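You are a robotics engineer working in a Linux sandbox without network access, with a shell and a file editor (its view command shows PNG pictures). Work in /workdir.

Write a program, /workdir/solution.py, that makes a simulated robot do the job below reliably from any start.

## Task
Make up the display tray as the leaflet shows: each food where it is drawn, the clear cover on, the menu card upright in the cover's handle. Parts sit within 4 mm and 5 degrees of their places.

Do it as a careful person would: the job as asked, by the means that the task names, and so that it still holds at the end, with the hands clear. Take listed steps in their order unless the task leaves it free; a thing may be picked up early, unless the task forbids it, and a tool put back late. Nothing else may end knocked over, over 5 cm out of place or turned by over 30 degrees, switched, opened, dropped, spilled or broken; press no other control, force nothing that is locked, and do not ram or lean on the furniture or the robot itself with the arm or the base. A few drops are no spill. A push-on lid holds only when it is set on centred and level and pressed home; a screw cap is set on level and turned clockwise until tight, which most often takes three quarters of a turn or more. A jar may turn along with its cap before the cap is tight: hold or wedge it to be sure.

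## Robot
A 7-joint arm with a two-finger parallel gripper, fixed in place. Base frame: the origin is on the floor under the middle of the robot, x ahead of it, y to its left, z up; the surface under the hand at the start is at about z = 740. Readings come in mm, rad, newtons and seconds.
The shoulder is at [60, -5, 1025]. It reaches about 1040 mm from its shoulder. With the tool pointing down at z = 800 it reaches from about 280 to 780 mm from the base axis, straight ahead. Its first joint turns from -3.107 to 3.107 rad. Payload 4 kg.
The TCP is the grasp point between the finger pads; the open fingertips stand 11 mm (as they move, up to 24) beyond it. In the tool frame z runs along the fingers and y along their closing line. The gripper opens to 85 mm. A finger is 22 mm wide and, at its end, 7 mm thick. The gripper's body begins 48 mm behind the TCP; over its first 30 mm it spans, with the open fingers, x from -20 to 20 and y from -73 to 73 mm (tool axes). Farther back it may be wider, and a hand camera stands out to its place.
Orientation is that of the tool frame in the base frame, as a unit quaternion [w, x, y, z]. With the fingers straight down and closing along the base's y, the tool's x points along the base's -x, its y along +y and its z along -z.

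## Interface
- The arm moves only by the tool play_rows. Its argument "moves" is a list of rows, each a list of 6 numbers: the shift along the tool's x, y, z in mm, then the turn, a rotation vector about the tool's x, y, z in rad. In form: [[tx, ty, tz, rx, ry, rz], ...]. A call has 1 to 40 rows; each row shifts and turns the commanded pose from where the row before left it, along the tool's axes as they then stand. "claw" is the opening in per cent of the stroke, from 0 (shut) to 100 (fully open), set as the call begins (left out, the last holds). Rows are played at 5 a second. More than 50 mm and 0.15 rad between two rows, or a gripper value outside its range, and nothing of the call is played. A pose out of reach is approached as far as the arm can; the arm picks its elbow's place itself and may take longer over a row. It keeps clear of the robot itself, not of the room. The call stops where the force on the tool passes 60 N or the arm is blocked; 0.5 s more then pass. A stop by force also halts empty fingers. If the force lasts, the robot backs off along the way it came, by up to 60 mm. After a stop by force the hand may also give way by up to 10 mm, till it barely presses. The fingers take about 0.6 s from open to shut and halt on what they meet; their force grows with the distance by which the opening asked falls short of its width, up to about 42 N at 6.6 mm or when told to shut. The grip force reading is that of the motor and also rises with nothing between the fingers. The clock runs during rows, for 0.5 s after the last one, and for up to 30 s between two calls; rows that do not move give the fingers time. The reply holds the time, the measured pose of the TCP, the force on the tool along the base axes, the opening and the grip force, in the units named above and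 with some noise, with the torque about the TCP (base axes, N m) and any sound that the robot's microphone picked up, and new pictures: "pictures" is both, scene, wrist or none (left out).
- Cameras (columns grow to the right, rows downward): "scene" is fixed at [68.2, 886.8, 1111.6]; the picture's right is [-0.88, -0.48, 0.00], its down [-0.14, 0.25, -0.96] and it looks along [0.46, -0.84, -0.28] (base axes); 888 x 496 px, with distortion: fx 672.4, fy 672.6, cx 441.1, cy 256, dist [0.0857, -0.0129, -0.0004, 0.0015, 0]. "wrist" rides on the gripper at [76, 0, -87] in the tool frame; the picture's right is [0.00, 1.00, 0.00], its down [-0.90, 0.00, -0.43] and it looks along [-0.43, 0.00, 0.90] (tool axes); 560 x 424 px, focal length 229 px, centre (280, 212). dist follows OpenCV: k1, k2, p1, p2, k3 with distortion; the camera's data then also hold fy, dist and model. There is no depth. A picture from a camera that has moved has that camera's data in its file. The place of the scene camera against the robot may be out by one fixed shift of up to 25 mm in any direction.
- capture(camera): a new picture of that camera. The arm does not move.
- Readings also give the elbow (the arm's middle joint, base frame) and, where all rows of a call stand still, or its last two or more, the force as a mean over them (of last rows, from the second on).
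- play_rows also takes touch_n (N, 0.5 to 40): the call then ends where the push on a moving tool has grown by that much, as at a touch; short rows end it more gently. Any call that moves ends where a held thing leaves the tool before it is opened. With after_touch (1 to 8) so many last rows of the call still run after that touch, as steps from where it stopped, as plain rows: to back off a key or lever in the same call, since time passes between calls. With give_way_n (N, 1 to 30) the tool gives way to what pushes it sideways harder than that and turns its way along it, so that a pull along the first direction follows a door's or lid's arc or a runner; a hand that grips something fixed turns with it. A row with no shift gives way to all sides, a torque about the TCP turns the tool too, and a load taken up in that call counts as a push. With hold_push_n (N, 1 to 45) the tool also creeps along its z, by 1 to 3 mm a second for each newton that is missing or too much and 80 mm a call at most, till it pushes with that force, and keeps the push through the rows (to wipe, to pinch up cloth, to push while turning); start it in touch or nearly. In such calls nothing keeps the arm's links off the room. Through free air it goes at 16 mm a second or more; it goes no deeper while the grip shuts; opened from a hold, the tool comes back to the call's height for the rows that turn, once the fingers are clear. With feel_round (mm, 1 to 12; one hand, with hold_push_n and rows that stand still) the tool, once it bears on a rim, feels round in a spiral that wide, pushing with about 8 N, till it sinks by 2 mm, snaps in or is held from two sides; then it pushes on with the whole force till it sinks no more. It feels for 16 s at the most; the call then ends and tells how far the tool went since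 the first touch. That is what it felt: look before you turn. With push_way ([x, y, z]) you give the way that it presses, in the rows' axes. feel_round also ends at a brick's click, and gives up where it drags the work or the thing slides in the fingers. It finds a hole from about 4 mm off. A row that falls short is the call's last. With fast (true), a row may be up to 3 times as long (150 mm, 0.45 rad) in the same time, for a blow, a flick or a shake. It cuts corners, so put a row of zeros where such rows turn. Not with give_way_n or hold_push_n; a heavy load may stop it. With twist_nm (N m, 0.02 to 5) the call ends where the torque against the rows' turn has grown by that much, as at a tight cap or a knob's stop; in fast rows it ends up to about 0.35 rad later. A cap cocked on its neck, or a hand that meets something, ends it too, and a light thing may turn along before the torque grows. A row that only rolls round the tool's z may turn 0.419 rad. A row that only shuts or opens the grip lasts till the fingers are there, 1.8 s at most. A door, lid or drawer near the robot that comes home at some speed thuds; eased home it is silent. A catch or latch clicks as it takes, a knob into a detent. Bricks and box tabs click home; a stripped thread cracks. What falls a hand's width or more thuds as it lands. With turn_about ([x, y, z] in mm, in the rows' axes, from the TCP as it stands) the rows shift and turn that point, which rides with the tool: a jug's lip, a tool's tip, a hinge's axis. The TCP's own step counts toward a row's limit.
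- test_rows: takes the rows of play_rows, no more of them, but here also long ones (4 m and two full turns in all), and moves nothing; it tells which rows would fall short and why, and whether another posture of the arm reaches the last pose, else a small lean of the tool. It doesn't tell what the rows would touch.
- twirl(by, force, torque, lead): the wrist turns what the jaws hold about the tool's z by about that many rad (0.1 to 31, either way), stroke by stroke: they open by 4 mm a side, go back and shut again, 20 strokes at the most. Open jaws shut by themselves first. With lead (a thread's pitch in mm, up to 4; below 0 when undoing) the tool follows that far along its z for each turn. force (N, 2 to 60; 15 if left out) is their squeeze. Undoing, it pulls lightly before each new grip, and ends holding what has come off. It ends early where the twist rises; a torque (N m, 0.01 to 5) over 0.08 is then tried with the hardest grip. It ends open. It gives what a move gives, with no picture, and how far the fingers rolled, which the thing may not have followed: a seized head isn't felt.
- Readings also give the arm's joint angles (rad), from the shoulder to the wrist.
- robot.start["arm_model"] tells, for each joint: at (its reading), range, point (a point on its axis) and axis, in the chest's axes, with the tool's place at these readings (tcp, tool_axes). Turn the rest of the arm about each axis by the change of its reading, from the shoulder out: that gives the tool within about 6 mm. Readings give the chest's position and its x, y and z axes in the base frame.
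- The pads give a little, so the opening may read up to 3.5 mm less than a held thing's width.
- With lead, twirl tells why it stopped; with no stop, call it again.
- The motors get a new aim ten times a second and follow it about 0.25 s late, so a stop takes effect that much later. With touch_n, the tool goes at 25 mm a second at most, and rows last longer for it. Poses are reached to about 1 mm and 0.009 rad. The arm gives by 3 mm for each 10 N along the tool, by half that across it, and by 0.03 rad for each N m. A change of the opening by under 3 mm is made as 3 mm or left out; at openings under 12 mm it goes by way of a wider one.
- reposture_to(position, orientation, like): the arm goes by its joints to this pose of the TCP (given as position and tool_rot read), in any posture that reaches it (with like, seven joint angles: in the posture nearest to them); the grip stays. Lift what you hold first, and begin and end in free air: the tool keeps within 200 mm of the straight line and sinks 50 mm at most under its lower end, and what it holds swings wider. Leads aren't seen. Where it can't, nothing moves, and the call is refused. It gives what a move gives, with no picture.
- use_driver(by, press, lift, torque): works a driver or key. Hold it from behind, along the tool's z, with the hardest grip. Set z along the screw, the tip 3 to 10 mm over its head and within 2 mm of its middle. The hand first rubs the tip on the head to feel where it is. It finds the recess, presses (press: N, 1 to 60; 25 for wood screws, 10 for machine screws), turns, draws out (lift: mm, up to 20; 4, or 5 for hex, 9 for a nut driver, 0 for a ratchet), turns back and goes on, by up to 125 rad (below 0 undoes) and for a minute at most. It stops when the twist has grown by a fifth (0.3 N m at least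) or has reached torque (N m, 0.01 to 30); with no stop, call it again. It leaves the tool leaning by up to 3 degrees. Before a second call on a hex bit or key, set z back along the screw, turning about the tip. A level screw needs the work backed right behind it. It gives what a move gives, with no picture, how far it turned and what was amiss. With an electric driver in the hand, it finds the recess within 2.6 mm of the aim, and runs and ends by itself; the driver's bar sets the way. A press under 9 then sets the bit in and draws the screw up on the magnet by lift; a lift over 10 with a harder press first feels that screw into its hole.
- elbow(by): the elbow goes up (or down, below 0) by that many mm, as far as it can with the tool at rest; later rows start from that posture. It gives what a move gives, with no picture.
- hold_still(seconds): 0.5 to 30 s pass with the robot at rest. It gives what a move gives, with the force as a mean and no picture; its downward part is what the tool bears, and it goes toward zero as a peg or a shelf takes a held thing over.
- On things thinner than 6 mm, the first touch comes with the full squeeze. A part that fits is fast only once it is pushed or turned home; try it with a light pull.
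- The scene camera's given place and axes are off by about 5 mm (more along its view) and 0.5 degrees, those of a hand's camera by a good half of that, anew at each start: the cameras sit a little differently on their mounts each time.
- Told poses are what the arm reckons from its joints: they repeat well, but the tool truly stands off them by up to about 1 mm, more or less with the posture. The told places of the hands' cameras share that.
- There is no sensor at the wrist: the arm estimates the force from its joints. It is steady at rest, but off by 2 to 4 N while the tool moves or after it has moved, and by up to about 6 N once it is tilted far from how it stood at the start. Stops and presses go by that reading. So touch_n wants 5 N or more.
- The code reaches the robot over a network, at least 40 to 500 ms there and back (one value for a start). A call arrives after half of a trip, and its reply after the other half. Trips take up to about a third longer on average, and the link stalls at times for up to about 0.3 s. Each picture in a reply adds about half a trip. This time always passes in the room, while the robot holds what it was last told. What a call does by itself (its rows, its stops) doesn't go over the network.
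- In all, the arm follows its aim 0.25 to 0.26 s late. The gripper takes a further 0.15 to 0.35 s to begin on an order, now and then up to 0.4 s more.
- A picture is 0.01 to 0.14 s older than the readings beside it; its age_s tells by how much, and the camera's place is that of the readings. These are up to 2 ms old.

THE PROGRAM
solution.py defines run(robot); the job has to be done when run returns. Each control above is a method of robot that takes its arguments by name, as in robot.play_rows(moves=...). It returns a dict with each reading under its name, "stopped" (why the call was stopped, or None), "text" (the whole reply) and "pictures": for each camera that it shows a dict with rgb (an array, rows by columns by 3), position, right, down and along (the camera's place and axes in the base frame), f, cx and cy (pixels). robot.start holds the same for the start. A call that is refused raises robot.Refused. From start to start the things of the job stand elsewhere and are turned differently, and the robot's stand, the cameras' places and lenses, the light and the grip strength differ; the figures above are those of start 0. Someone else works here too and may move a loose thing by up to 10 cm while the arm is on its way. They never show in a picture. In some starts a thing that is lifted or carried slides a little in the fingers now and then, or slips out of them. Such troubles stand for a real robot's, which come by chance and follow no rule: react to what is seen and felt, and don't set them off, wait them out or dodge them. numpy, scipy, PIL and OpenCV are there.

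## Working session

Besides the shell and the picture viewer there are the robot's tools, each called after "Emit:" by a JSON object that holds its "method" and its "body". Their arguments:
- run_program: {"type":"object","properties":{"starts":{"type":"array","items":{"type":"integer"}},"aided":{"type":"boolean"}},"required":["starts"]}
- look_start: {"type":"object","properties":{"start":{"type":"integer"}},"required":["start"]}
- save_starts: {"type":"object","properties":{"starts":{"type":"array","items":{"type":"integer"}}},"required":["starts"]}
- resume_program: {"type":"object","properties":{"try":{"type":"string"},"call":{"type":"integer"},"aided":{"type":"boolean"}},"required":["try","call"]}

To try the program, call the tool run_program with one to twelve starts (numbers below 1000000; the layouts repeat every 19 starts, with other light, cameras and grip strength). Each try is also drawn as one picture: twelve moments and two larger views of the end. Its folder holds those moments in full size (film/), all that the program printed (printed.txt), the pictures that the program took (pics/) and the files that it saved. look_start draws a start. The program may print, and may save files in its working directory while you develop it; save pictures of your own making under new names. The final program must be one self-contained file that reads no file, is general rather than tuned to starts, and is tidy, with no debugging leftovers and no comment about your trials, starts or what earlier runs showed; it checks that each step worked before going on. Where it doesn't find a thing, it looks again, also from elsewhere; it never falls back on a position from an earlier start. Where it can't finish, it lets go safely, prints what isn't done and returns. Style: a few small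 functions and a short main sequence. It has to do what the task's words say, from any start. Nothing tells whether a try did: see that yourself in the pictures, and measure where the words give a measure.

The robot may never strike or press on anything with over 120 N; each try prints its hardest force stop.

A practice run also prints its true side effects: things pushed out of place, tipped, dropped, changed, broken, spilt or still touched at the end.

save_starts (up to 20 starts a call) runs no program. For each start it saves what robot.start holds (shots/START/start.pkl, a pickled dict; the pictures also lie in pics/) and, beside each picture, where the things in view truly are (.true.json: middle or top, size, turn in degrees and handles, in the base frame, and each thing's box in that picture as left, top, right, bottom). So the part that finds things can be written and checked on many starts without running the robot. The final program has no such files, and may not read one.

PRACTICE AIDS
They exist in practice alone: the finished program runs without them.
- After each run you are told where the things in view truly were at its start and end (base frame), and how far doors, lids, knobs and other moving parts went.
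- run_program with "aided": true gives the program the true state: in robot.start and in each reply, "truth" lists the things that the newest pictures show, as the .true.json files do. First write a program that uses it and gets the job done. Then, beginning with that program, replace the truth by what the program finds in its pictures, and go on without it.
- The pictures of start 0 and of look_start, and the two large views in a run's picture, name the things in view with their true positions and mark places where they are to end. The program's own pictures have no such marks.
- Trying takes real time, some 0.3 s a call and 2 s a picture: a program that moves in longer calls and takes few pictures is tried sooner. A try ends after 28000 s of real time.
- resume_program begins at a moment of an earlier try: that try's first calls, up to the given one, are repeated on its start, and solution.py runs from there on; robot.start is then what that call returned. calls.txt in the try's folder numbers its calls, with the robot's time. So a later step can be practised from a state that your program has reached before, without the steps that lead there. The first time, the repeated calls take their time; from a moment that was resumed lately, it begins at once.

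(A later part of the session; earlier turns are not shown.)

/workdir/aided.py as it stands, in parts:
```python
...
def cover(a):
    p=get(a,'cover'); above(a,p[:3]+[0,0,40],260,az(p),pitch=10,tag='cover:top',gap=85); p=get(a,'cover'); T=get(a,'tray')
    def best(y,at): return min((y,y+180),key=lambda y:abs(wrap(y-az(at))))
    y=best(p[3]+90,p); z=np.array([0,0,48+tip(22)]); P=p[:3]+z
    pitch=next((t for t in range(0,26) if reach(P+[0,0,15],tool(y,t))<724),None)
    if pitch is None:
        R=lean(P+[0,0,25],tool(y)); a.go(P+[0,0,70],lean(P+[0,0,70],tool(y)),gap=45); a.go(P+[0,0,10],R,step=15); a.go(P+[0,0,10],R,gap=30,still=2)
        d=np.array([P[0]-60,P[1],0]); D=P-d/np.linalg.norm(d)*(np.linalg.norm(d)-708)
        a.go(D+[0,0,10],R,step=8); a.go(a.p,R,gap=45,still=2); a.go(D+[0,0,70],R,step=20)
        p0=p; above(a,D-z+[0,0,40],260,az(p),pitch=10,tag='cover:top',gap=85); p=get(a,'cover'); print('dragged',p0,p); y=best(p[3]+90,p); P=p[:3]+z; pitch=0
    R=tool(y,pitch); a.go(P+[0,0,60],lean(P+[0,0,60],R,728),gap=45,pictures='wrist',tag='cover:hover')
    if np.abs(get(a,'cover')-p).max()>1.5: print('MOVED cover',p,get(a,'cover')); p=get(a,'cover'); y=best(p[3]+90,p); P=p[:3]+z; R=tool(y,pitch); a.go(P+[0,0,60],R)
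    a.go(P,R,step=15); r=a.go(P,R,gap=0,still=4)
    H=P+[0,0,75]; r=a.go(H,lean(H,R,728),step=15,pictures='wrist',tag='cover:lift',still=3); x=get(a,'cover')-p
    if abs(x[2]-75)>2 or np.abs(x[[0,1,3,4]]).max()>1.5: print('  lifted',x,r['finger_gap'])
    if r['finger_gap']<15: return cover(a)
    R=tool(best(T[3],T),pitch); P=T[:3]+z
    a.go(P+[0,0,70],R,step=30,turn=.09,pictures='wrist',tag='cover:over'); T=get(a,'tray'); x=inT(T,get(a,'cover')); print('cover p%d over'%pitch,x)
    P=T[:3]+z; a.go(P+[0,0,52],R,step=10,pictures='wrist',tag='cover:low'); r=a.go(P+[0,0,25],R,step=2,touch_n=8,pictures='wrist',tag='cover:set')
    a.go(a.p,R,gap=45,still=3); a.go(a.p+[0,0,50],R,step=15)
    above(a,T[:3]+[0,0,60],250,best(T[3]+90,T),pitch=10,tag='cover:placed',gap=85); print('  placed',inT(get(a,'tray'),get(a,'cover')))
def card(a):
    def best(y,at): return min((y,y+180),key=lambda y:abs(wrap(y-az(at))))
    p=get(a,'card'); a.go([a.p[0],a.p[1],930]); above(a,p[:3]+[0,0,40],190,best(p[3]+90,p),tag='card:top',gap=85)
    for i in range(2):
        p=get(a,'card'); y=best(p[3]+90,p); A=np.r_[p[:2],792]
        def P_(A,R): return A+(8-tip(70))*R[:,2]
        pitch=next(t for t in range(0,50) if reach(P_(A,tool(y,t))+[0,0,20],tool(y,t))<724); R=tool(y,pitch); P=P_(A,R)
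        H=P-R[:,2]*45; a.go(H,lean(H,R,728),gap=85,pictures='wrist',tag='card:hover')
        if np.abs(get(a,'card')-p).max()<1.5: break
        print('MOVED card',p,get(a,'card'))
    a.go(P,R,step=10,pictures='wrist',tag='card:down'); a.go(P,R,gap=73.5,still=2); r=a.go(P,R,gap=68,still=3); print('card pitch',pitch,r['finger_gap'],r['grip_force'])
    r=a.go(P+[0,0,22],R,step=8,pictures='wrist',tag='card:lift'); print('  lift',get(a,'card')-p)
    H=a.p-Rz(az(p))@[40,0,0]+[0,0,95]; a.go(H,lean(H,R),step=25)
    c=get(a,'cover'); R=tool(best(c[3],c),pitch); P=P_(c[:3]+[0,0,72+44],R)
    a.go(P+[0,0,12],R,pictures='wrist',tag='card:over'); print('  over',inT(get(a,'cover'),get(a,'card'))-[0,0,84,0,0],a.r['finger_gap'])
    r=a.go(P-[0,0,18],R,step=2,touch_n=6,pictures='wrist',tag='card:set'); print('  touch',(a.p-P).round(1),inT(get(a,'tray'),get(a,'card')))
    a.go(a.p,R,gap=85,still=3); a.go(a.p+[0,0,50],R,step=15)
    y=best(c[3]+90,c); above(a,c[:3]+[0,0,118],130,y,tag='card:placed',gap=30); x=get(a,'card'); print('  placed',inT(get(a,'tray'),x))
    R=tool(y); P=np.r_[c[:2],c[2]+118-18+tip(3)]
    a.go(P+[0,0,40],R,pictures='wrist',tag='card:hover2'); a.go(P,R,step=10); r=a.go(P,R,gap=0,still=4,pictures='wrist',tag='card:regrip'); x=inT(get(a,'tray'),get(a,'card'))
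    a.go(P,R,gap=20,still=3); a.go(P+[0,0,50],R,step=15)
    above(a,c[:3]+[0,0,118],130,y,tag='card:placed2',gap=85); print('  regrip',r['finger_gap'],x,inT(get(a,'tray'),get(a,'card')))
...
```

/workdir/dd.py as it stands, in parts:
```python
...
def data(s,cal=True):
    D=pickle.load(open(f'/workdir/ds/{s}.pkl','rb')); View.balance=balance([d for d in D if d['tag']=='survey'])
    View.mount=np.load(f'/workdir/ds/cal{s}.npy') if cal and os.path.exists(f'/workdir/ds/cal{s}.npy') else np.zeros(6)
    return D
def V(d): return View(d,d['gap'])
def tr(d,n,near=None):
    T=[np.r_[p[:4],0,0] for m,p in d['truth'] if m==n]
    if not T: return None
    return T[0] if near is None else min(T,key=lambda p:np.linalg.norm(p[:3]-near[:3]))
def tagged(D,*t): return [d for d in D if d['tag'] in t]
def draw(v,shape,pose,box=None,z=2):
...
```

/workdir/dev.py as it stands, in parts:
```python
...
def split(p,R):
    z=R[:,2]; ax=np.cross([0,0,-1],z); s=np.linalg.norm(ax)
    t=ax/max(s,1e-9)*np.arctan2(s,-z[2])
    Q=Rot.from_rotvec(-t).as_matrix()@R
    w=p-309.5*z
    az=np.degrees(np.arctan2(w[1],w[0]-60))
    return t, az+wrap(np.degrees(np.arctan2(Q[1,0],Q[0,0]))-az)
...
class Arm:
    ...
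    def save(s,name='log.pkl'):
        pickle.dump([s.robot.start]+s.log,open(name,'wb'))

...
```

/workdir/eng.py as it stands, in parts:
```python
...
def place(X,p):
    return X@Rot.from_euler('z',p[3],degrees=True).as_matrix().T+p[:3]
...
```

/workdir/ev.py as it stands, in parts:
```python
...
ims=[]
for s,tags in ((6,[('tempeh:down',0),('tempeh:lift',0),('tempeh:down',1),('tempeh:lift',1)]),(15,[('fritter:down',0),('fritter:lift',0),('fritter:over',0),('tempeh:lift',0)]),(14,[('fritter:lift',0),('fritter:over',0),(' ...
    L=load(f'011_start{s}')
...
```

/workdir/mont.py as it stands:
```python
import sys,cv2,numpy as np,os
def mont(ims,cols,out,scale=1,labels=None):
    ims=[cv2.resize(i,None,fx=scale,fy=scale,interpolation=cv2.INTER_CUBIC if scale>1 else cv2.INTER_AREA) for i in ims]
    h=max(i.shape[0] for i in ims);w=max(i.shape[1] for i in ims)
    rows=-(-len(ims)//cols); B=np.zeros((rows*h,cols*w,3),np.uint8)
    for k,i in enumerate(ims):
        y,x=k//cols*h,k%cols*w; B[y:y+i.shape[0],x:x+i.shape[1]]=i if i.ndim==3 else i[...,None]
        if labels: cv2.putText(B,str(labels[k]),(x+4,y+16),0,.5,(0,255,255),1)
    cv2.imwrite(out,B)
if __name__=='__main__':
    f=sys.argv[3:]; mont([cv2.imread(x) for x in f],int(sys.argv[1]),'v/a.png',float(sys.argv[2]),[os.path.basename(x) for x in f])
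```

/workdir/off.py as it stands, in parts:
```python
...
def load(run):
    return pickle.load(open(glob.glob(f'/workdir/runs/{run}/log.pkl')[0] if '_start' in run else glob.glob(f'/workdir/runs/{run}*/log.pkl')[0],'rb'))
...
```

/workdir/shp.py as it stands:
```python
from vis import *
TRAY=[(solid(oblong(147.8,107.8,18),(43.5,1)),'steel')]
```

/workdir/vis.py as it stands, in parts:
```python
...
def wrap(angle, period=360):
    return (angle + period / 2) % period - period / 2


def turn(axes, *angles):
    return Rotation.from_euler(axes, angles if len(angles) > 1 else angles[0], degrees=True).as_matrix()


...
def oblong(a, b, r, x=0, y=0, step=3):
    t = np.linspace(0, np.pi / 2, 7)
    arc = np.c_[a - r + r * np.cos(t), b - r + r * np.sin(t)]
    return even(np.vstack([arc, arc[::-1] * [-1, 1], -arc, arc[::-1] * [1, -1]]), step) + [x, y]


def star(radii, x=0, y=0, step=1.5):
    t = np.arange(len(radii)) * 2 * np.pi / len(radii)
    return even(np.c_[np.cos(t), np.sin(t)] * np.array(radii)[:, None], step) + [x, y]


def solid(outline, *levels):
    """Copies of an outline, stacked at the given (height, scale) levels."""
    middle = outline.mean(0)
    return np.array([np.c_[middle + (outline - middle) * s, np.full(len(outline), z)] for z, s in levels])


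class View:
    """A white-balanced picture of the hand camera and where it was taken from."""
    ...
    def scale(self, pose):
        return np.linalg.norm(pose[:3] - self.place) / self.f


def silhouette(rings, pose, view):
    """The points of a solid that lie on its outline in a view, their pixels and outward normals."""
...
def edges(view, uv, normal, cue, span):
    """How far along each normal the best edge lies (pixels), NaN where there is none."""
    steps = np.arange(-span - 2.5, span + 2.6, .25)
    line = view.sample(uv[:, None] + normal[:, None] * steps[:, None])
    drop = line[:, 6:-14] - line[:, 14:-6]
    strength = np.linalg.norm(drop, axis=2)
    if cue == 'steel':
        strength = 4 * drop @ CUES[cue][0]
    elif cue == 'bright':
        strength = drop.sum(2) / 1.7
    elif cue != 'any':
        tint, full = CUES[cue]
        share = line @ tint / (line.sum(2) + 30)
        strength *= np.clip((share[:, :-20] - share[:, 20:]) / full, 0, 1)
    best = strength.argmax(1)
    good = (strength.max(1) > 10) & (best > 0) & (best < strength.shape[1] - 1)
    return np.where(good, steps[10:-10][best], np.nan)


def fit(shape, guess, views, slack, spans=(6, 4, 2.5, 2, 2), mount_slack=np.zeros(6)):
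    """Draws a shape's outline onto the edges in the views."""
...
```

View /workdir/v/a.png

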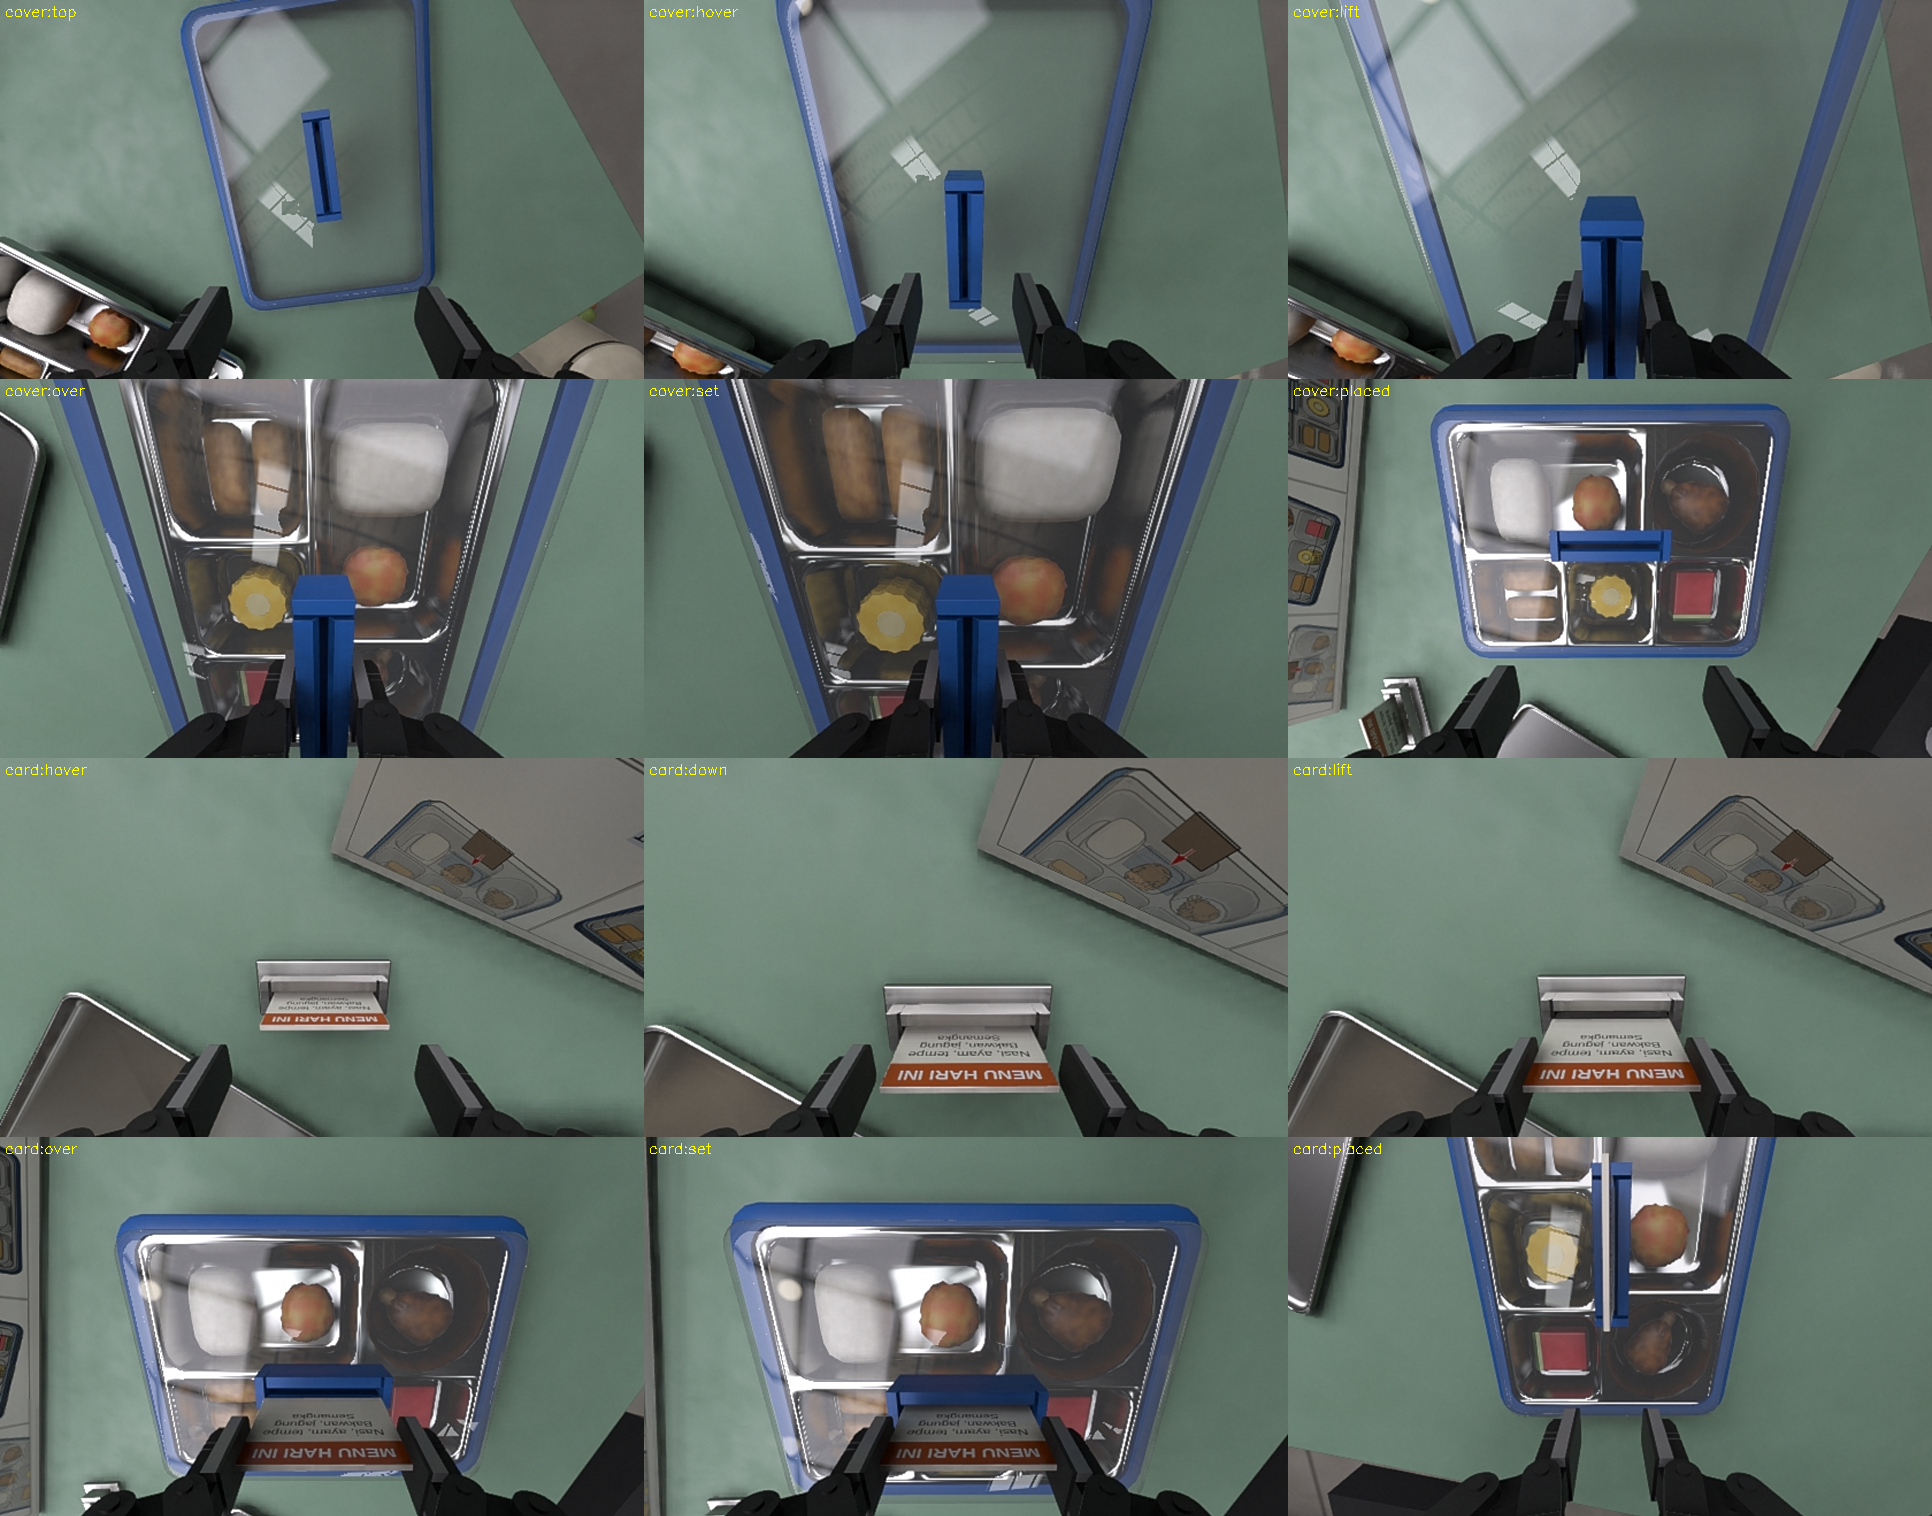

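```bash
cd /workdir; cat > learn.py <<'E'
from dd import *
def gather(name,tags,runs=range(19),pick=None):
    G=[]
    for s in runs:
        D=data(s)
        for t in tags:
            for d in tagged(D,t)[:1]:
                p=tr(d,name,d['tcp'])
                if p is not None and min(q[4] for m,q in d['truth'] if m==name)<3: G.append([V(d),View.mount.copy(),p,t,s])
    return G
def score(sh,G,slack,spans=(3,2),full=False):
    e=[];E=[]
    for v,m,p,t,s in G:
        View.mount=m; p1,q=fit(sh,p,[v],slack,spans); E.append(np.r_[p1-p,q]); o=[]
        for r,c in sh:
            X,uv,N=silhouette(r,p1,v)
            if len(X): o.append(edges(v,uv,N,c,2))
        if o: e.append(np.nan_to_num(abs(np.concatenate(o)),nan=9).clip(0,1.2).mean())
    return (np.mean(e),np.array(E)) if full else np.mean(e)
def descend(build,x,step,G,slack,rounds=3):
    x=np.array(x,float); step=np.array(step,float); best=score(build(*x),G,slack)
    for r in range(rounds):
        for k in np.flatnonzero(step):
            for sg in (1,-1):
                moved=False
                for _ in range(6):
                    y=x.copy(); y[k]+=sg*step[k]; c=score(build(*y),G,slack)
                    if c<best-1e-4: x,best,moved=y,c,True
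                    else: break
                if moved: break
        step/=2; print(x.round(2).tolist(),round(best,3),flush=True)
    return x
def report(sh,G,slack,spans=(6,4,2.5,2,2)):
    c,E=score(sh,G,slack,spans,True); T=np.array([g[3] for g in G]); Y=np.radians([g[2][3] for g in G])
    E[:,:2]=np.c_[E[:,0]*np.cos(Y)+E[:,1]*np.sin(Y),E[:,1]*np.cos(Y)-E[:,0]*np.sin(Y)]
    for t in dict.fromkeys(T): e=E[T==t]; print('%-15s'%t,len(e),'mean',e[:,:4].mean(0),'sd',e[:,:4].std(0),'max',abs(e[:,:4]).max(0),'q',e[:,6].mean().round(2),e[:,6].min().round(2))
E
cat > t.py <<'E'
from learn import *
G=gather('cover',('cover:top','cover:hover','cover:placed','card:over'),range(0,19,2))
b=lambda a,r,z0,z1,ha,hb,h0,h1:[(solid(oblong(a,a-40,r,step=5),(z0,1),(z1,1)),'blue'),(solid(oblong(ha,hb,.5,step=2),(h0,1),(h1,1)),'blue')]
x=descend(b,[154,20,0,10,44,11,40,72],[.6,2,2,2,.6,.6,2,1],G,[1.5,1.5,.7,1,0,0])
report(b(*x),G,[5,5,1,3,0,0])
ims=[]
for g in G[4:8]+G[20:22]:
    View.mount=g[1]; p,q=fit(b(*x),g[2],[g[0]],[5,5,1,3,0,0]); ims.append(draw(g[0],b(*x),p,z=1.15)[:400])
mont(ims,3,'v/a.png')
E
time python t.py & cat > t2.py <<'E'
from learn import *
from shp import *
G=gather('tray',('tray','rice:over','tempeh:placed','corn:over'),range(1,19,2))
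def b(z,a,r,u1,u2,u3,v1,v2,R):
    box=lambda u0,u1,v0,v1:oblong((u1-u0)/2,(v1-v0)/2,r,(u0+u1)/2,(v0+v1)/2,5)
    return TRAY+[(solid(o,(z,1)),'dark') for o in (box(-a,u1,v1,a-40),box(-a,-u2,40-a,v2),box(-u3,u3,40-a,v2),box(u2,a,40-a,v2),oblong(R,R,R,86.2,46,5))]
x=descend(b,[43,136,20,29,48.7,42,-4.3,-12.3,50],[1,.6,2,.6,.6,.6,.6,.6,.6],G,[1.5,1.5,0,1,0,0])
G=gather('tray',('survey','tray','fritter:over','rice:over','chicken:over','tempeh:over','melon:over','corn:over','tempeh:placed','melon:placed','cover:over'),range(1,19,2))
report(b(*x),G,[5,5,0,3,0,0]); report(TRAY,G,[5,5,0,3,0,0])
E
python - <<'E'
s=open('/workdir/vis.py').read()
s=s.replace("""    elif cue == 'bright':
        strength = drop.sum(2) / 1.7
""","""    elif cue == 'bright':
        strength = drop.sum(2) / 1.7
    elif cue == 'dark':
        strength = -drop.sum(2) / 1.7
""")
open('/workdir/vis.py','w').write(s)
E
time python t2.py > t2.out; wait; cat t2.out
```

```text
[154.0, 24.0, 0.0, 12.0, 44.0, 11.0, 42.0, 72.0] 0.285
[153.7, 25.0, 1.0, 12.0, 44.0, 11.0, 42.0, 72.0] 0.264
[153.55, 25.0, 1.5, 12.0, 44.0, 11.0, 42.0, 71.75] 0.261
cover:top       10 mean [ 0.87 -0.05 -1.36  0.19] sd [0.53 0.87 0.46 0.3 ] max [1.75 1.49 1.89 0.67] q 0.99 0.97
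cover:hover     10 mean [ 0.79  0.05 -1.66  0.21] sd [0.8  0.77 0.66 0.38] max [1.82 1.49 2.58 0.69] q 0.94 0.78
cover:placed    10 mean [ 0.17 -0.08 -1.34  0.03] sd [0.92 0.67 0.33 0.3 ] max [1.88 1.15 2.14 0.48] q 0.97 0.93
card:over       10 mean [-0.01 -0.2  -1.46  0.06] sd [0.83 0.72 0.4  0.31] max [1.69 1.42 2.08 0.54] q 0.76 0.6
[44.0, 136.6, 20.0, 29.0, 48.1, 41.4, -4.3, -12.3, 50.6] 0.683
[44.0, 136.6, 20.0, 29.0, 48.1, 41.4, -4.3, -12.3, 50.6] 0.683
[44.0, 136.6, 20.0, 29.0, 48.1, 41.4, -4.15, -12.3, 50.45] 0.682
survey          9 mean [ 0.18  0.6   0.   -0.28] sd [1.66 1.72 0.   0.52] max [2.84 3.25 0.   1.53] q 0.6 0.0
tray            9 mean [-0.25  0.    0.    0.03] sd [0.45 0.5  0.   0.3 ] max [1.03 0.95 0.   0.57] q 0.63 0.57
fritter:over    9 mean [-0.49  0.21  0.   -0.01] sd [0.61 0.58 0.   0.35] max [1.69 0.97 0.   0.76] q 0.49 0.39
rice:over       9 mean [-0.07 -0.44  0.   -0.19] sd [0.55 0.66 0.   0.26] max [0.92 1.29 0.   0.42] q 0.5 0.41
chicken:over    9 mean [-0.14  0.    0.   -0.3 ] sd [0.74 0.65 0.   0.41] max [1.28 1.11 0.   0.91] q 0.47 0.37
tempeh:over     9 mean [ 0.3   0.42  0.   -0.24] sd [0.71 0.56 0.   0.26] max [1.95 1.83 0.   0.52] q 0.62 0.45
melon:over      9 mean [0.09 0.44 0.   0.13] sd [1.07 0.7  0.   0.22] max [2.24 1.19 0.   0.48] q 0.51 0.41
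corn:over       9 mean [-0.25  0.39  0.    0.08] sd [0.58 0.58 0.   0.28] max [1.08 1.33 0.   0.58] q 0.53 0.38
tempeh:placed   9 mean [-0.81  0.4   0.   -0.04] sd [1.36 0.76 0.   0.22] max [2.59 1.4  0.   0.4 ] q 0.65 0.46
melon:placed    9 mean [-0.35  0.25  0.    0.08] sd [0.63 0.51 0.   0.26] max [1.34 1.15 0.   0.65] q 0.52 0.39
cover:over      9 mean [-0.9   0.03  0.    0.04] sd [1.08 0.29 0.   0.15] max [2.2  0.56 0.   0.31] q 0.52 0.34
survey          9 mean [-0.36  0.68  0.   -0.17] sd [1.33 1.86 0.   0.63] max [3.01 3.63 0.   1.64] q 0.7 0.0
tray            9 mean [-0.24  0.04  0.    0.01] sd [0.48 0.53 0.   0.29] max [1.01 1.21 0.   0.52] q 0.92 0.83
fritter:over    9 mean [-0.26  0.02  0.   -0.21] sd [0.52 0.64 0.   0.37] max [1.08 1.37 0.   0.73] q 0.83 0.67
rice:over       9 mean [-0.08 -0.13  0.   -0.25] sd [0.57 1.04 0.   0.26] max [1.03 1.78 0.   0.5 ] q 0.84 0.64
chicken:over    9 mean [ 0.13 -0.11  0.   -0.22] sd [0.76 0.61 0.   0.3 ] max [1.   1.05 0.   0.65] q 0.79 0.62
tempeh:over     9 mean [ 0.21  0.47  0.   -0.22] sd [0.98 0.5  0.   0.29] max [1.94 1.78 0.   0.61] q 0.87 0.73
melon:over      9 mean [-0.36  0.26  0.   -0.02] sd [0.94 1.28 0.   0.4 ] max [2.36 3.09 0.   1.01] q 0.91 0.82
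corn:over       9 mean [-0.07  0.15  0.    0.02] sd [0.83 0.63 0.   0.21] max [1.78 1.13 0.   0.38] q 0.74 0.42
tempeh:placed   9 mean [ 0.23  0.39  0.   -0.05] sd [0.54 0.75 0.   0.22] max [1.04 1.3  0.   0.39] q 0.94 0.8
melon:placed    9 mean [-0.3   0.22  0.    0.02] sd [0.65 0.69 0.   0.18] max [1.39 1.27 0.   0.38] q 0.97 0.9
cover:over      9 mean [0.48 0.04 0.   0.01] sd [1.16 0.26 0.   0.16] max [3.17 0.58 0.   0.28] q 0.87 0.47
real	0m11.691s
user	0m11.140s
sys	0m0.239s

real	0m17.422s
user	0m27.874s
sys	0m0.630s
```

View /workdir/v/a.png

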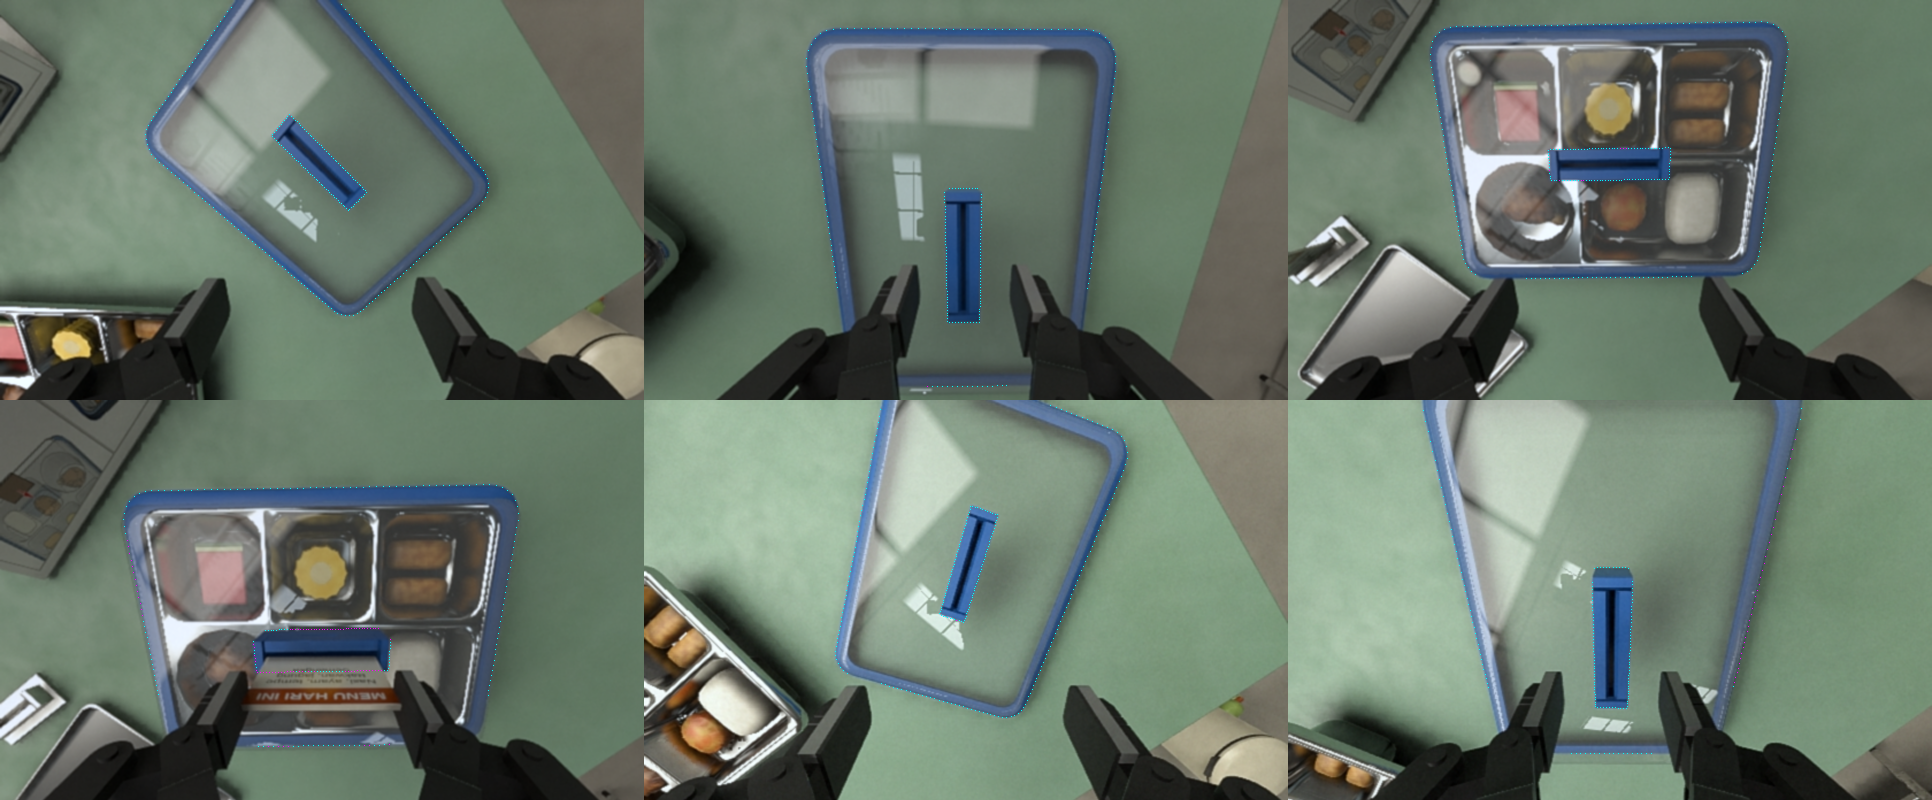

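```bash
cd /workdir; cat > t.py <<'E'
from learn import *
import sys
loaf=lambda h,cue:lambda a,b,r,s0,s1,z1,z0:[(solid(oblong(a,b,r,step=2),(z0,s0),(z1,s1),(h/2,1),(h-z1,s1),(h-z0,s0)),cue)]
J=dict(rice=(loaf(38,'any'),[38.4,27.4,17,.66,.91,6,0],[.5,.5,2,.05,.02,1,0]),
 tempeh=(loaf(19,'warm'),[29.2,13.1,7,.7,.92,3.5,0],[.5,.5,1,.05,.02,1,0]),
 melon=(lambda a,b,z0,z1:[(solid(oblong(a,b,1,step=2),(z0,1),(z1,1)),'any')],[20.5,26.6,1,25],[.4,.4,1,1]),
 corn=(lambda r0,r1,z0,z1,s:[(solid(star([r0,r1]*14),(z0,s),(z1,1)),'warm')],[21.7,23.2,1,33,1],[.4,.4,1,1,.02]))
for n in sys.argv[1:]:
    b,x,st=J[n]; G=gather(n,[n+':'+t for t in('top','hover','placed')],range(0,19,2))
    if n=='corn':
        for dy in (0,180/14):
            for g in G: g[2][3]+=dy
            print(dy,score(b(*x),G,[1.5,1.5,.3,1,0,0]))
        for g in G: g[2][3]-=dy
    x=descend(b,x,st,G,[1.5,1.5,.3,1,0,0])
    G=gather(n,[n+':'+t for t in('top','hover','down','lift','over','placed')],range(1,19,2)); report(b(*x),G,[5,5,1,5,0,0])
E
python t.py rice melon > t2.out & python t.py tempeh corn; wait; cat t2.out; python -c "
import numpy as np,pickle
d=np.load('leafout.npz'); print({k:d[k].shape for k in d}); print(pickle.load(open('shapes.pkl','rb'))['chicken'].round(1))"
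```

```text
[29.2, 13.1, 8.0, 0.7, 0.9, 3.5, 0.0] 0.418
[29.2, 12.85, 7.5, 0.68, 0.89, 3.5, 0.0] 0.394
[29.2, 12.98, 7.75, 0.66, 0.9, 3.5, 0.0] 0.378
tempeh:top      9 mean [-0.13 -0.04 -0.61  0.6 ] sd [0.56 0.69 0.2  0.47] max [1.05 1.58 0.94 1.18] q 0.81 0.71
tempeh:hover    9 mean [ 0.75  0.02 -0.17  0.47] sd [0.49 0.64 0.19 0.42] max [1.6  1.15 0.43 1.06] q 0.93 0.88
tempeh:down     9 mean [ 1.54 -0.    0.4   0.41] sd [0.48 0.65 0.32 0.48] max [2.6  1.18 0.72 1.11] q 0.74 0.66
tempeh:lift     9 mean [1.42 0.07 0.19 0.56] sd [0.89 0.7  0.4  1.34] max [3.26 1.19 0.96 3.06] q 0.78 0.7
tempeh:over     9 mean [1.78 0.03 0.56 0.14] sd [0.84 0.37 0.33 1.42] max [2.95 0.79 1.09 2.85] q 0.55 0.0
tempeh:placed   9 mean [ 0.21 -0.03  0.11  0.22] sd [0.55 0.54 0.19 0.32] max [1.03 1.16 0.39 0.71] q 0.68 0.0
0 0.47099656357388325
12.857142857142858 0.9140893470790378
[21.7, 23.2, 4.0, 33.0, 1.0] 0.407
[21.7, 23.2, 4.5, 32.5, 1.01] 0.399
[21.7, 23.2, 4.5, 32.5, 1.01] 0.399
corn:top        9 mean [-0.47  0.07 -0.41  0.02] sd [0.66 0.62 0.5  0.36] max [1.53 1.08 1.61 0.77] q 0.78 0.72
corn:hover      9 mean [-0.73  1.08  0.05  0.31] sd [0.96 0.5  0.26 0.34] max [2.02 2.04 0.56 0.77] q 0.88 0.8
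corn:down       9 mean [-0.92  1.51  0.4  -0.11] sd [1.06 0.55 0.25 0.4 ] max [2.44 2.54 0.99 0.9 ] q 0.76 0.71
corn:lift       9 mean [-0.77  1.48  0.18  0.01] sd [0.82 0.65 0.3  0.28] max [1.74 2.55 0.61 0.48] q 0.89 0.82
corn:over       9 mean [-0.92  1.36  0.34  0.05] sd [0.8  0.7  0.25 0.81] max [2.05 2.3  0.97 1.34] q 0.61 0.0
corn:placed     9 mean [ 0.02  0.04 -0.49  0.18] sd [1.08 0.66 0.91 0.3 ] max [2.51 1.37 1.91 0.5 ] q 0.7 0.5
[38.4, 26.9, 19.0, 0.61, 0.93, 6.0, 0.0] 0.56
[38.65, 26.9, 19.0, 0.61, 0.93, 7.0, 0.0] 0.541
[38.78, 27.02, 19.5, 0.61, 0.93, 7.5, 0.0] 0.522
rice:top        9 mean [ 0.26 -0.31 -0.3  -0.17] sd [0.64 0.72 0.25 0.6 ] max [1.46 1.44 0.69 1.26] q 0.77 0.68
rice:hover      9 mean [ 1.08  0.09 -0.5  -0.05] sd [0.59 0.79 0.6  0.36] max [2.32 1.23 1.71 0.73] q 0.8 0.68
rice:down       9 mean [ 0.57  0.17 -0.72 -1.01] sd [0.9  0.55 0.93 0.9 ] max [1.78 0.83 2.33 2.85] q 0.61 0.48
rice:lift       9 mean [ 0.66 -0.1  -0.67 -1.02] sd [0.44 0.55 0.43 0.92] max [1.52 1.07 1.46 2.38] q 0.71 0.65
rice:over       9 mean [ 0.82 -0.3   0.08 -0.25] sd [0.69 0.65 0.62 1.98] max [1.8  1.5  1.63 3.46] q 0.72 0.66
rice:placed     9 mean [-0.04  0.11  0.86  0.09] sd [0.26 0.62 0.31 1.25] max [0.49 1.1  1.33 3.33] q 0.76 0.56
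[20.5, 26.6, 1.0, 24.0] 0.342
[20.5, 26.6, -0.5, 24.5] 0.32
[20.5, 26.6, 0.0, 24.5] 0.318
melon:top       9 mean [-0.18 -0.12 -0.54 -0.01] sd [0.63 0.68 0.14 0.38] max [0.99 1.1  0.91 0.77] q 0.92 0.83
melon:hover     9 mean [-0.12  0.26 -0.44  0.16] sd [0.63 0.6  0.51 0.37] max [0.97 1.23 1.37 0.77] q 0.88 0.81
melon:down      9 mean [-0.11  0.19 -0.74  0.31] sd [0.66 0.72 1.12 0.73] max [1.27 1.72 1.83 1.92] q 0.78 0.42
melon:lift      9 mean [ 0.25 -0.11 -1.62  0.15] sd [0.56 0.59 0.38 0.26] max [1.24 1.35 2.17 0.6 ] q 0.91 0.84
melon:over      9 mean [-0.12  0.39 -0.84  0.09] sd [0.96 0.3  0.57 0.5 ] max [1.74 0.99 1.66 0.9 ] q 0.85 0.68
melon:placed    9 mean [ 0.23 -0.28  0.08 -0.08] sd [0.72 0.69 0.25 0.34] max [1.33 1.95 0.62 0.54] q 0.78 0.58
{'F': (113, 2), 'C': (102, 2), 'B': (15, 2)}
[30.8 30.9 29.3 28.4 26.6 25.7 23.6 22.6 22.  22.1 22.  22.4 24.6 26.9
 27.6 28.4 29.2 28.3 27.3 28.  27.7 28.3 29.9 29.2 29.5 28.1 27.1 25.2
 23.8 21.7 20.2 19.  19.1 19.7 20.3 21.1 22.4 23.6 25.9 28.4  0.5  0.9
  1.   1.   0.8  0.5  0.9 14.   6.4  7.2  3. ]
```

```bash
cd /workdir; cat > shp.py <<'E'
from vis import *
TRAY=[(solid(oblong(147.8,107.8,18),(45,1)),'steel')]
E
cat > t0.py <<'E'
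from dd import *
from shp import *
for s in range(19):
    D=data(s,False); T=tagged(D,'tray'); t=tr(T[0],'tray'); vs=[V(d) for d in T]
    p,q=fit(TRAY,t,vs,[20,20,0,5,0,0],(14,10,6,4,2.5,2,2),[4,4,4,.4,.4,.4]); np.save(f'ds/cal{s}.npy',View.mount)
E
python t0.py
python t.py rice melon > t2.out & python t.py tempeh corn; wait; cat t2.out
cat > t3.py <<'E'
from learn import *
import sys
lo=np.load('leafout.npz'); n=sys.argv[1]; K=40; th=np.arange(K)*2*np.pi/K
def radii(P,place,c):
    P=(P-place[:2])@turn('Z',place[2])[:2,:2]-c; a=np.arctan2(P[:,1],P[:,0]); return np.interp(th,a,np.hypot(*P.T),period=2*np.pi)
if n=='fritter':
    c=np.zeros(2); R=radii(lo['F'],np.array([-13.3,43.7,90]),c)+.4; h=22; x=[11,.6,.9,4,.6,.9,18]; st=[1,.08,.03,1,.08,.03,1]
    B=lambda R:lambda zm,s0,s1,z1,s3,s2,z2:[(solid(star(R),(0,s0),(z1,s1),(zm,1),(z2,s2),(h,s3)),'warm')]
else:
    c=np.array([-6.,0]); R=radii(lo['C'],np.array([83.7,44.5,150]),c)+.4; h=30; x=[15,.5,.88,6,.5,.88,24,30,1,14,5.5,6.3]; st=[1,.08,.03,1,.08,.03,1,.6,.6,1,.5,.5]
    B=lambda R:lambda zm,s0,s1,z1,s3,s2,z2,bx,by,bz,ba,bb:[(solid(star(R,*c),(0,s0),(z1,s1),(zm,1),(z2,s2),(h,s3)),'warm'),(solid(oblong(ba,bb,4,bx,by,1.5),(bz-5,.7),(bz,1),(bz+5,.7)),'any')]
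G=gather(n,[n+':'+t for t in('top','placed')]); G2=gather(n,[n+':'+t for t in('top','hover','lift','placed')],range(0,19,2))
def outline(R,x,its=4):
    for it in range(its):
        sh=B(R)(*x); A=[]; P=[]
        for v,m,p,t,s in G:
            View.mount=m; p1,q=fit(sh,p,[v],[1.5,1.5,.01,2,0,0],(3,2)); X,uv,N=silhouette(sh[0][0],p1,v)
            if len(X): A.append(np.c_[np.arctan2(X[:,1]-c[1],X[:,0]-c[0]),edges(v,uv,N,'warm',2.5)*v.scale(p1+[0,0,h/2,0,0,0])]); P.append(np.r_[turn('Z',-p[3])[:2,:2]@(p1-p)[:2],p1[3]-p[3]])
        A=np.vstack(A); A=A[np.isfinite(A[:,1])]; P=np.array(P); m=np.median(P,0)
        R=R+.8*np.array([np.median(A[abs(wrap(A[:,0]-t,2*np.pi))<np.pi/K*.7,1]) for t in th])
        R=radii(np.c_[np.cos(th),np.sin(th)]*R[:,None]+c,-m,c) if abs(m).max()>.15 else R
        print(m,P.std(0))
    return R
for k in range(2):
    R=outline(R,x); x=descend(B(R),x,np.array(st)/(k+1),G2,[1.5,1.5,.3,2,0,0],2)
print(R.round(1).tolist()); pickle.dump((R,x),open(n+'.pkl','wb'))
G=gather(n,[n+':'+t for t in('top','hover','down','lift','over','placed')]); report(B(R)(*x),G,[5,5,1,5,0,0])
ims=[]
for g in [g for g in G if g[4] in(3,10,16) and g[3].split(':')[1] in('top','hover','lift','placed')]:
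    View.mount=g[1]; p,q=fit(B(R)(*x),g[2],[g[0]],[5,5,1,3,0,0]); ims.append(draw(g[0],B(R)(*x),p,(125,125),2.5))
mont(ims,6,'v/%s.png'%n)
E
python t3.py fritter > t2.out & python t3.py chicken; wait; cat t2.out; python -c "
import cv2,numpy as np; cv2.imwrite('v/a.png',np.vstack([cv2.imread('v/fritter.png'),cv2.imread('v/chicken.png')]))"
```

```text
[29.2, 13.1, 8.0, 0.7, 0.92, 3.5, 0.0] 0.405
[29.45, 13.1, 7.5, 0.7, 0.89, 3.5, 0.0] 0.373
[29.45, 13.1, 7.75, 0.72, 0.89, 3.25, 0.0] 0.369
tempeh:top      9 mean [ 0.07 -0.03 -0.57  0.54] sd [0.56 0.68 0.22 0.44] max [0.8  1.56 0.92 1.02] q 0.81 0.71
tempeh:hover    9 mean [ 0.25  0.   -0.14  0.46] sd [0.51 0.63 0.19 0.44] max [1.18 1.16 0.39 1.05] q 0.94 0.87
tempeh:down     9 mean [0.91 0.   0.55 0.49] sd [0.52 0.65 0.4  0.55] max [2.06 1.19 1.03 1.34] q 0.74 0.64
tempeh:lift     9 mean [0.85 0.09 0.45 0.57] sd [0.92 0.68 0.5  1.4 ] max [2.76 1.08 1.29 3.12] q 0.78 0.69
tempeh:over     9 mean [ 1.22 -0.02  0.63 -0.51] sd [0.73 0.53 0.45 1.54] max [2.3  1.19 1.38 2.77] q 0.55 0.0
tempeh:placed   9 mean [ 0.38 -0.02  0.05  0.15] sd [0.56 0.55 0.18 0.26] max [1.09 1.17 0.28 0.52] q 0.68 0.0
0 0.44742268041237115
12.857142857142858 0.9188659793814434
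[21.7, 23.2, 3.0, 34.0, 0.98] 0.406
[21.7, 23.2, 3.5, 34.0, 0.99] 0.403
[21.7, 23.2, 3.75, 34.0, 0.99] 0.403
corn:top        9 mean [-0.56  0.21 -0.4   0.02] sd [0.72 0.59 0.47 0.36] max [1.69 1.17 1.53 0.79] q 0.77 0.72
corn:hover      9 mean [-0.77  1.1  -0.1   0.16] sd [0.98 0.5  0.22 0.31] max [2.04 2.01 0.49 0.7 ] q 0.87 0.76
corn:down       9 mean [-0.79  1.18 -0.03 -0.03] sd [1.04 0.53 0.24 0.31] max [2.25 2.19 0.46 0.64] q 0.75 0.69
corn:lift       9 mean [-0.6   1.24 -0.24 -0.05] sd [0.74 0.57 0.33 0.36] max [1.58 2.22 0.82 0.73] q 0.89 0.81
corn:over       9 mean [-0.79  1.15  0.04 -0.05] sd [0.71 0.65 0.3  0.65] max [1.86 1.89 0.67 1.02] q 0.62 0.0
corn:placed     9 mean [-0.26  0.23 -0.47  0.19] sd [0.74 0.69 0.94 0.27] max [1.44 1.42 1.95 0.59] q 0.71 0.5
[38.9, 27.4, 19.0, 0.76, 0.89, 6.0, 0.0] 0.549
[39.15, 27.4, 19.0, 0.74, 0.88, 6.0, 0.0] 0.494
[39.28, 27.4, 19.0, 0.76, 0.87, 5.75, 0.0] 0.472
rice:top        9 mean [ 0.47 -0.36 -0.48 -0.14] sd [0.64 0.67 0.23 0.53] max [1.69 1.46 0.87 1.07] q 0.8 0.71
rice:hover      9 mean [0.41 0.07 0.16 0.09] sd [0.59 0.75 0.62 0.36] max [1.74 1.25 1.08 0.74] q 0.88 0.8
rice:down       9 mean [ 1.01 -0.22 -0.27 -0.05] sd [0.92 0.79 0.41 1.41] max [2.76 1.6  0.93 2.07] q 0.61 0.54
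rice:lift       9 mean [ 0.57  0.21 -1.57 -0.82] sd [0.58 0.48 0.46 1.68] max [1.16 1.07 2.07 3.78] q 0.65 0.5
rice:over       9 mean [ 0.71 -0.18 -0.85 -0.21] sd [0.88 0.44 0.2  2.3 ] max [2.16 0.92 1.08 3.63] q 0.69 0.61
rice:placed     9 mean [ 0.16  0.06  0.28 -0.19] sd [0.29 0.63 0.3  0.65] max [0.7  1.25 0.7  1.15] q 0.78 0.6
[20.5, 26.6, -1.0, 26.0] 0.326
[20.5, 26.6, 1.0, 26.0] 0.316
[20.5, 26.6, 1.25, 26.0] 0.315
melon:top       9 mean [-0.18  0.04 -0.54  0.  ] sd [0.65 0.72 0.15 0.4 ] max [1.07 1.33 0.94 0.79] q 0.92 0.84
melon:hover     9 mean [-0.13  0.36 -0.49  0.16] sd [0.66 0.65 0.5  0.38] max [1.01 1.38 1.4  0.81] q 0.88 0.8
melon:down      9 mean [-0.1   0.37 -0.61  0.4 ] sd [0.67 0.78 1.14 0.77] max [1.32 1.85 1.88 1.83] q 0.75 0.44
melon:lift      9 mean [ 0.2  -0.06 -1.76  0.13] sd [0.56 0.61 0.38 0.26] max [1.24 1.35 2.3  0.6 ] q 0.92 0.84
melon:over      9 mean [-0.2   0.42 -0.98  0.12] sd [0.77 0.3  0.56 0.53] max [1.6  1.02 1.67 1.12] q 0.84 0.64
melon:placed    9 mean [ 0.24 -0.78  0.02 -0.06] sd [0.7  0.99 0.29 0.37] max [1.33 2.34 0.7  0.62] q 0.76 0.58
[0.35 0.17 0.27] [0.52 0.62 0.45]
[ 0.02 -0.07 -0.05] [0.62 0.64 0.5 ]
[ 0.04 -0.07 -0.09] [0.63 0.64 0.54]
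[ 0.05 -0.05 -0.11] [0.66 0.64 0.53]
[15.0, 0.58, 0.82, 6.0, 0.5, 0.88, 24.0, 30.6, 1.0, 16.0, 5.5, 6.3] 0.687
[15.5, 0.74, 0.82, 5.5, 0.5, 0.88, 24.0, 30.6, 1.0, 16.0, 5.5, 6.3] 0.685
[ 0.07 -0.1  -0.27] [0.69 0.63 0.61]
[ 0.   -0.   -0.09] [0.69 0.62 0.58]
[-0.08  0.02 -0.08] [0.69 0.62 0.59]
[-0.02  0.01 -0.1 ] [0.68 0.61 0.6 ]
[15.5, 0.74, 0.82, 6.0, 0.5, 0.88, 24.0, 30.6, 1.0, 16.0, 5.5, 6.55] 0.689
[15.5, 0.72, 0.82, 6.25, 0.5, 0.89, 24.0, 30.6, 1.3, 16.25, 5.5, 6.55] 0.684
[30.7, 30.9, 29.7, 29.8, 27.0, 25.7, 24.3, 22.8, 22.9, 22.5, 22.3, 23.1, 24.0, 26.4, 28.7, 28.8, 29.0, 28.0, 27.0, 28.4, 28.5, 28.2, 30.1, 29.0, 30.5, 29.1, 27.9, 25.9, 24.0, 22.9, 20.4, 19.5, 20.0, 20.4, 20.4, 21.5, 22.9, 24.1, 25.7, 30.4]
chicken:top     19 mean [-0.19  0.06 -0.13 -0.29] sd [0.61 0.64 0.29 0.41] max [1.15 1.82 0.59 1.27] q 0.8 0.76
chicken:hover   19 mean [-0.02 -0.5   0.79 -0.41] sd [0.66 0.65 0.25 0.49] max [1.37 1.86 1.37 1.51] q 0.62 0.55
chicken:down    19 mean [ 0.14 -0.05  0.42 -0.28] sd [0.85 0.7  0.49 0.55] max [2.01 1.73 1.64 1.59] q 0.45 0.4
chicken:lift    19 mean [-0.75 -0.63 -0.31  0.27] sd [0.82 0.6  0.39 0.46] max [2.59 1.56 1.06 1.28] q 0.35 0.28
chicken:over    18 mean [-0.23 -0.17  0.22 -0.52] sd [0.83 0.91 0.52 0.81] max [1.88 1.82 1.23 2.36] q 0.42 0.32
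chicken:placed  19 mean [ 0.02 -0.04  0.27  0.2 ] sd [0.83 0.66 0.49 0.7 ] max [1.66 1.43 1.33 1.42] q 0.63 0.5
[0.47 0.09 0.28] [0.81 0.77 0.42]
numpy/_core/fromnumeric.py:3860: RuntimeWarning: Mean of empty slice.
  return _methods._mean(a, axis=axis, dtype=dtype,
numpy/_core/_methods.py:144: RuntimeWarning: invalid value encountered in scalar divide
  ret = ret.dtype.type(ret / rcount)
Traceback (most recent call last):
  File "/workdir/t3.py", line 25, in <module>
    R=outline(R,x); x=descend(B(R),x,np.array(st)/(k+1),G2,[1.5,1.5,.3,2,0,0],2)
  File "/workdir/t3.py", line 15, in outline
    sh=B(R)(*x); A=[]; P=[]
  File "/workdir/t3.py", line 8, in <lambda>
    B=lambda R:lambda zm,s0,s1,z1,s3,s2,z2:[(solid(star(R),(0,s0),(z1,s1),(zm,1),(z2,s2),(h,s3)),'warm')]
                                                   ~~~~^^^
  File "/workdir/vis.py", line 35, in star
    return even(np.c_[np.cos(t), np.sin(t)] * np.array(radii)[:, None], step) + [x, y]
           ~~~~^^^^^^^^^^^^^^^^^^^^^^^^^^^^^^^^^^^^^^^^^^^^^^^^^^^^^^^^^^^^^^
  File "/workdir/vis.py", line 23, in even
    at = np.linspace(0, way[-1], int(way[-1] / step), endpoint=False)
                                 ~~~^^^^^^^^^^^^^^^^
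ValueError: cannot convert float NaN to integer
[ WARN:0@0.008] global loadsave.cpp:275 findDecoder imread_('v/fritter.png'): can't open/read file: check file path/integrity
Traceback (most recent call last):
  File "<string>", line 2, in <module>
    import cv2,numpy as np; cv2.imwrite('v/a.png',np.vstack([cv2.imread('v/fritter.png'),cv2.imread('v/chicken.png')]))
                                                  ~~~~~~~~~^^^^^^^^^^^^^^^^^^^^^^^^^^^^^^^^^^^^^^^^^^^^^^^^^^^^^^^^^^^
ValueError: all the input arrays must have same number of dimensions, but the array at index 0 has 2 dimension(s) and the array at index 1 has 3 dimension(s)
```

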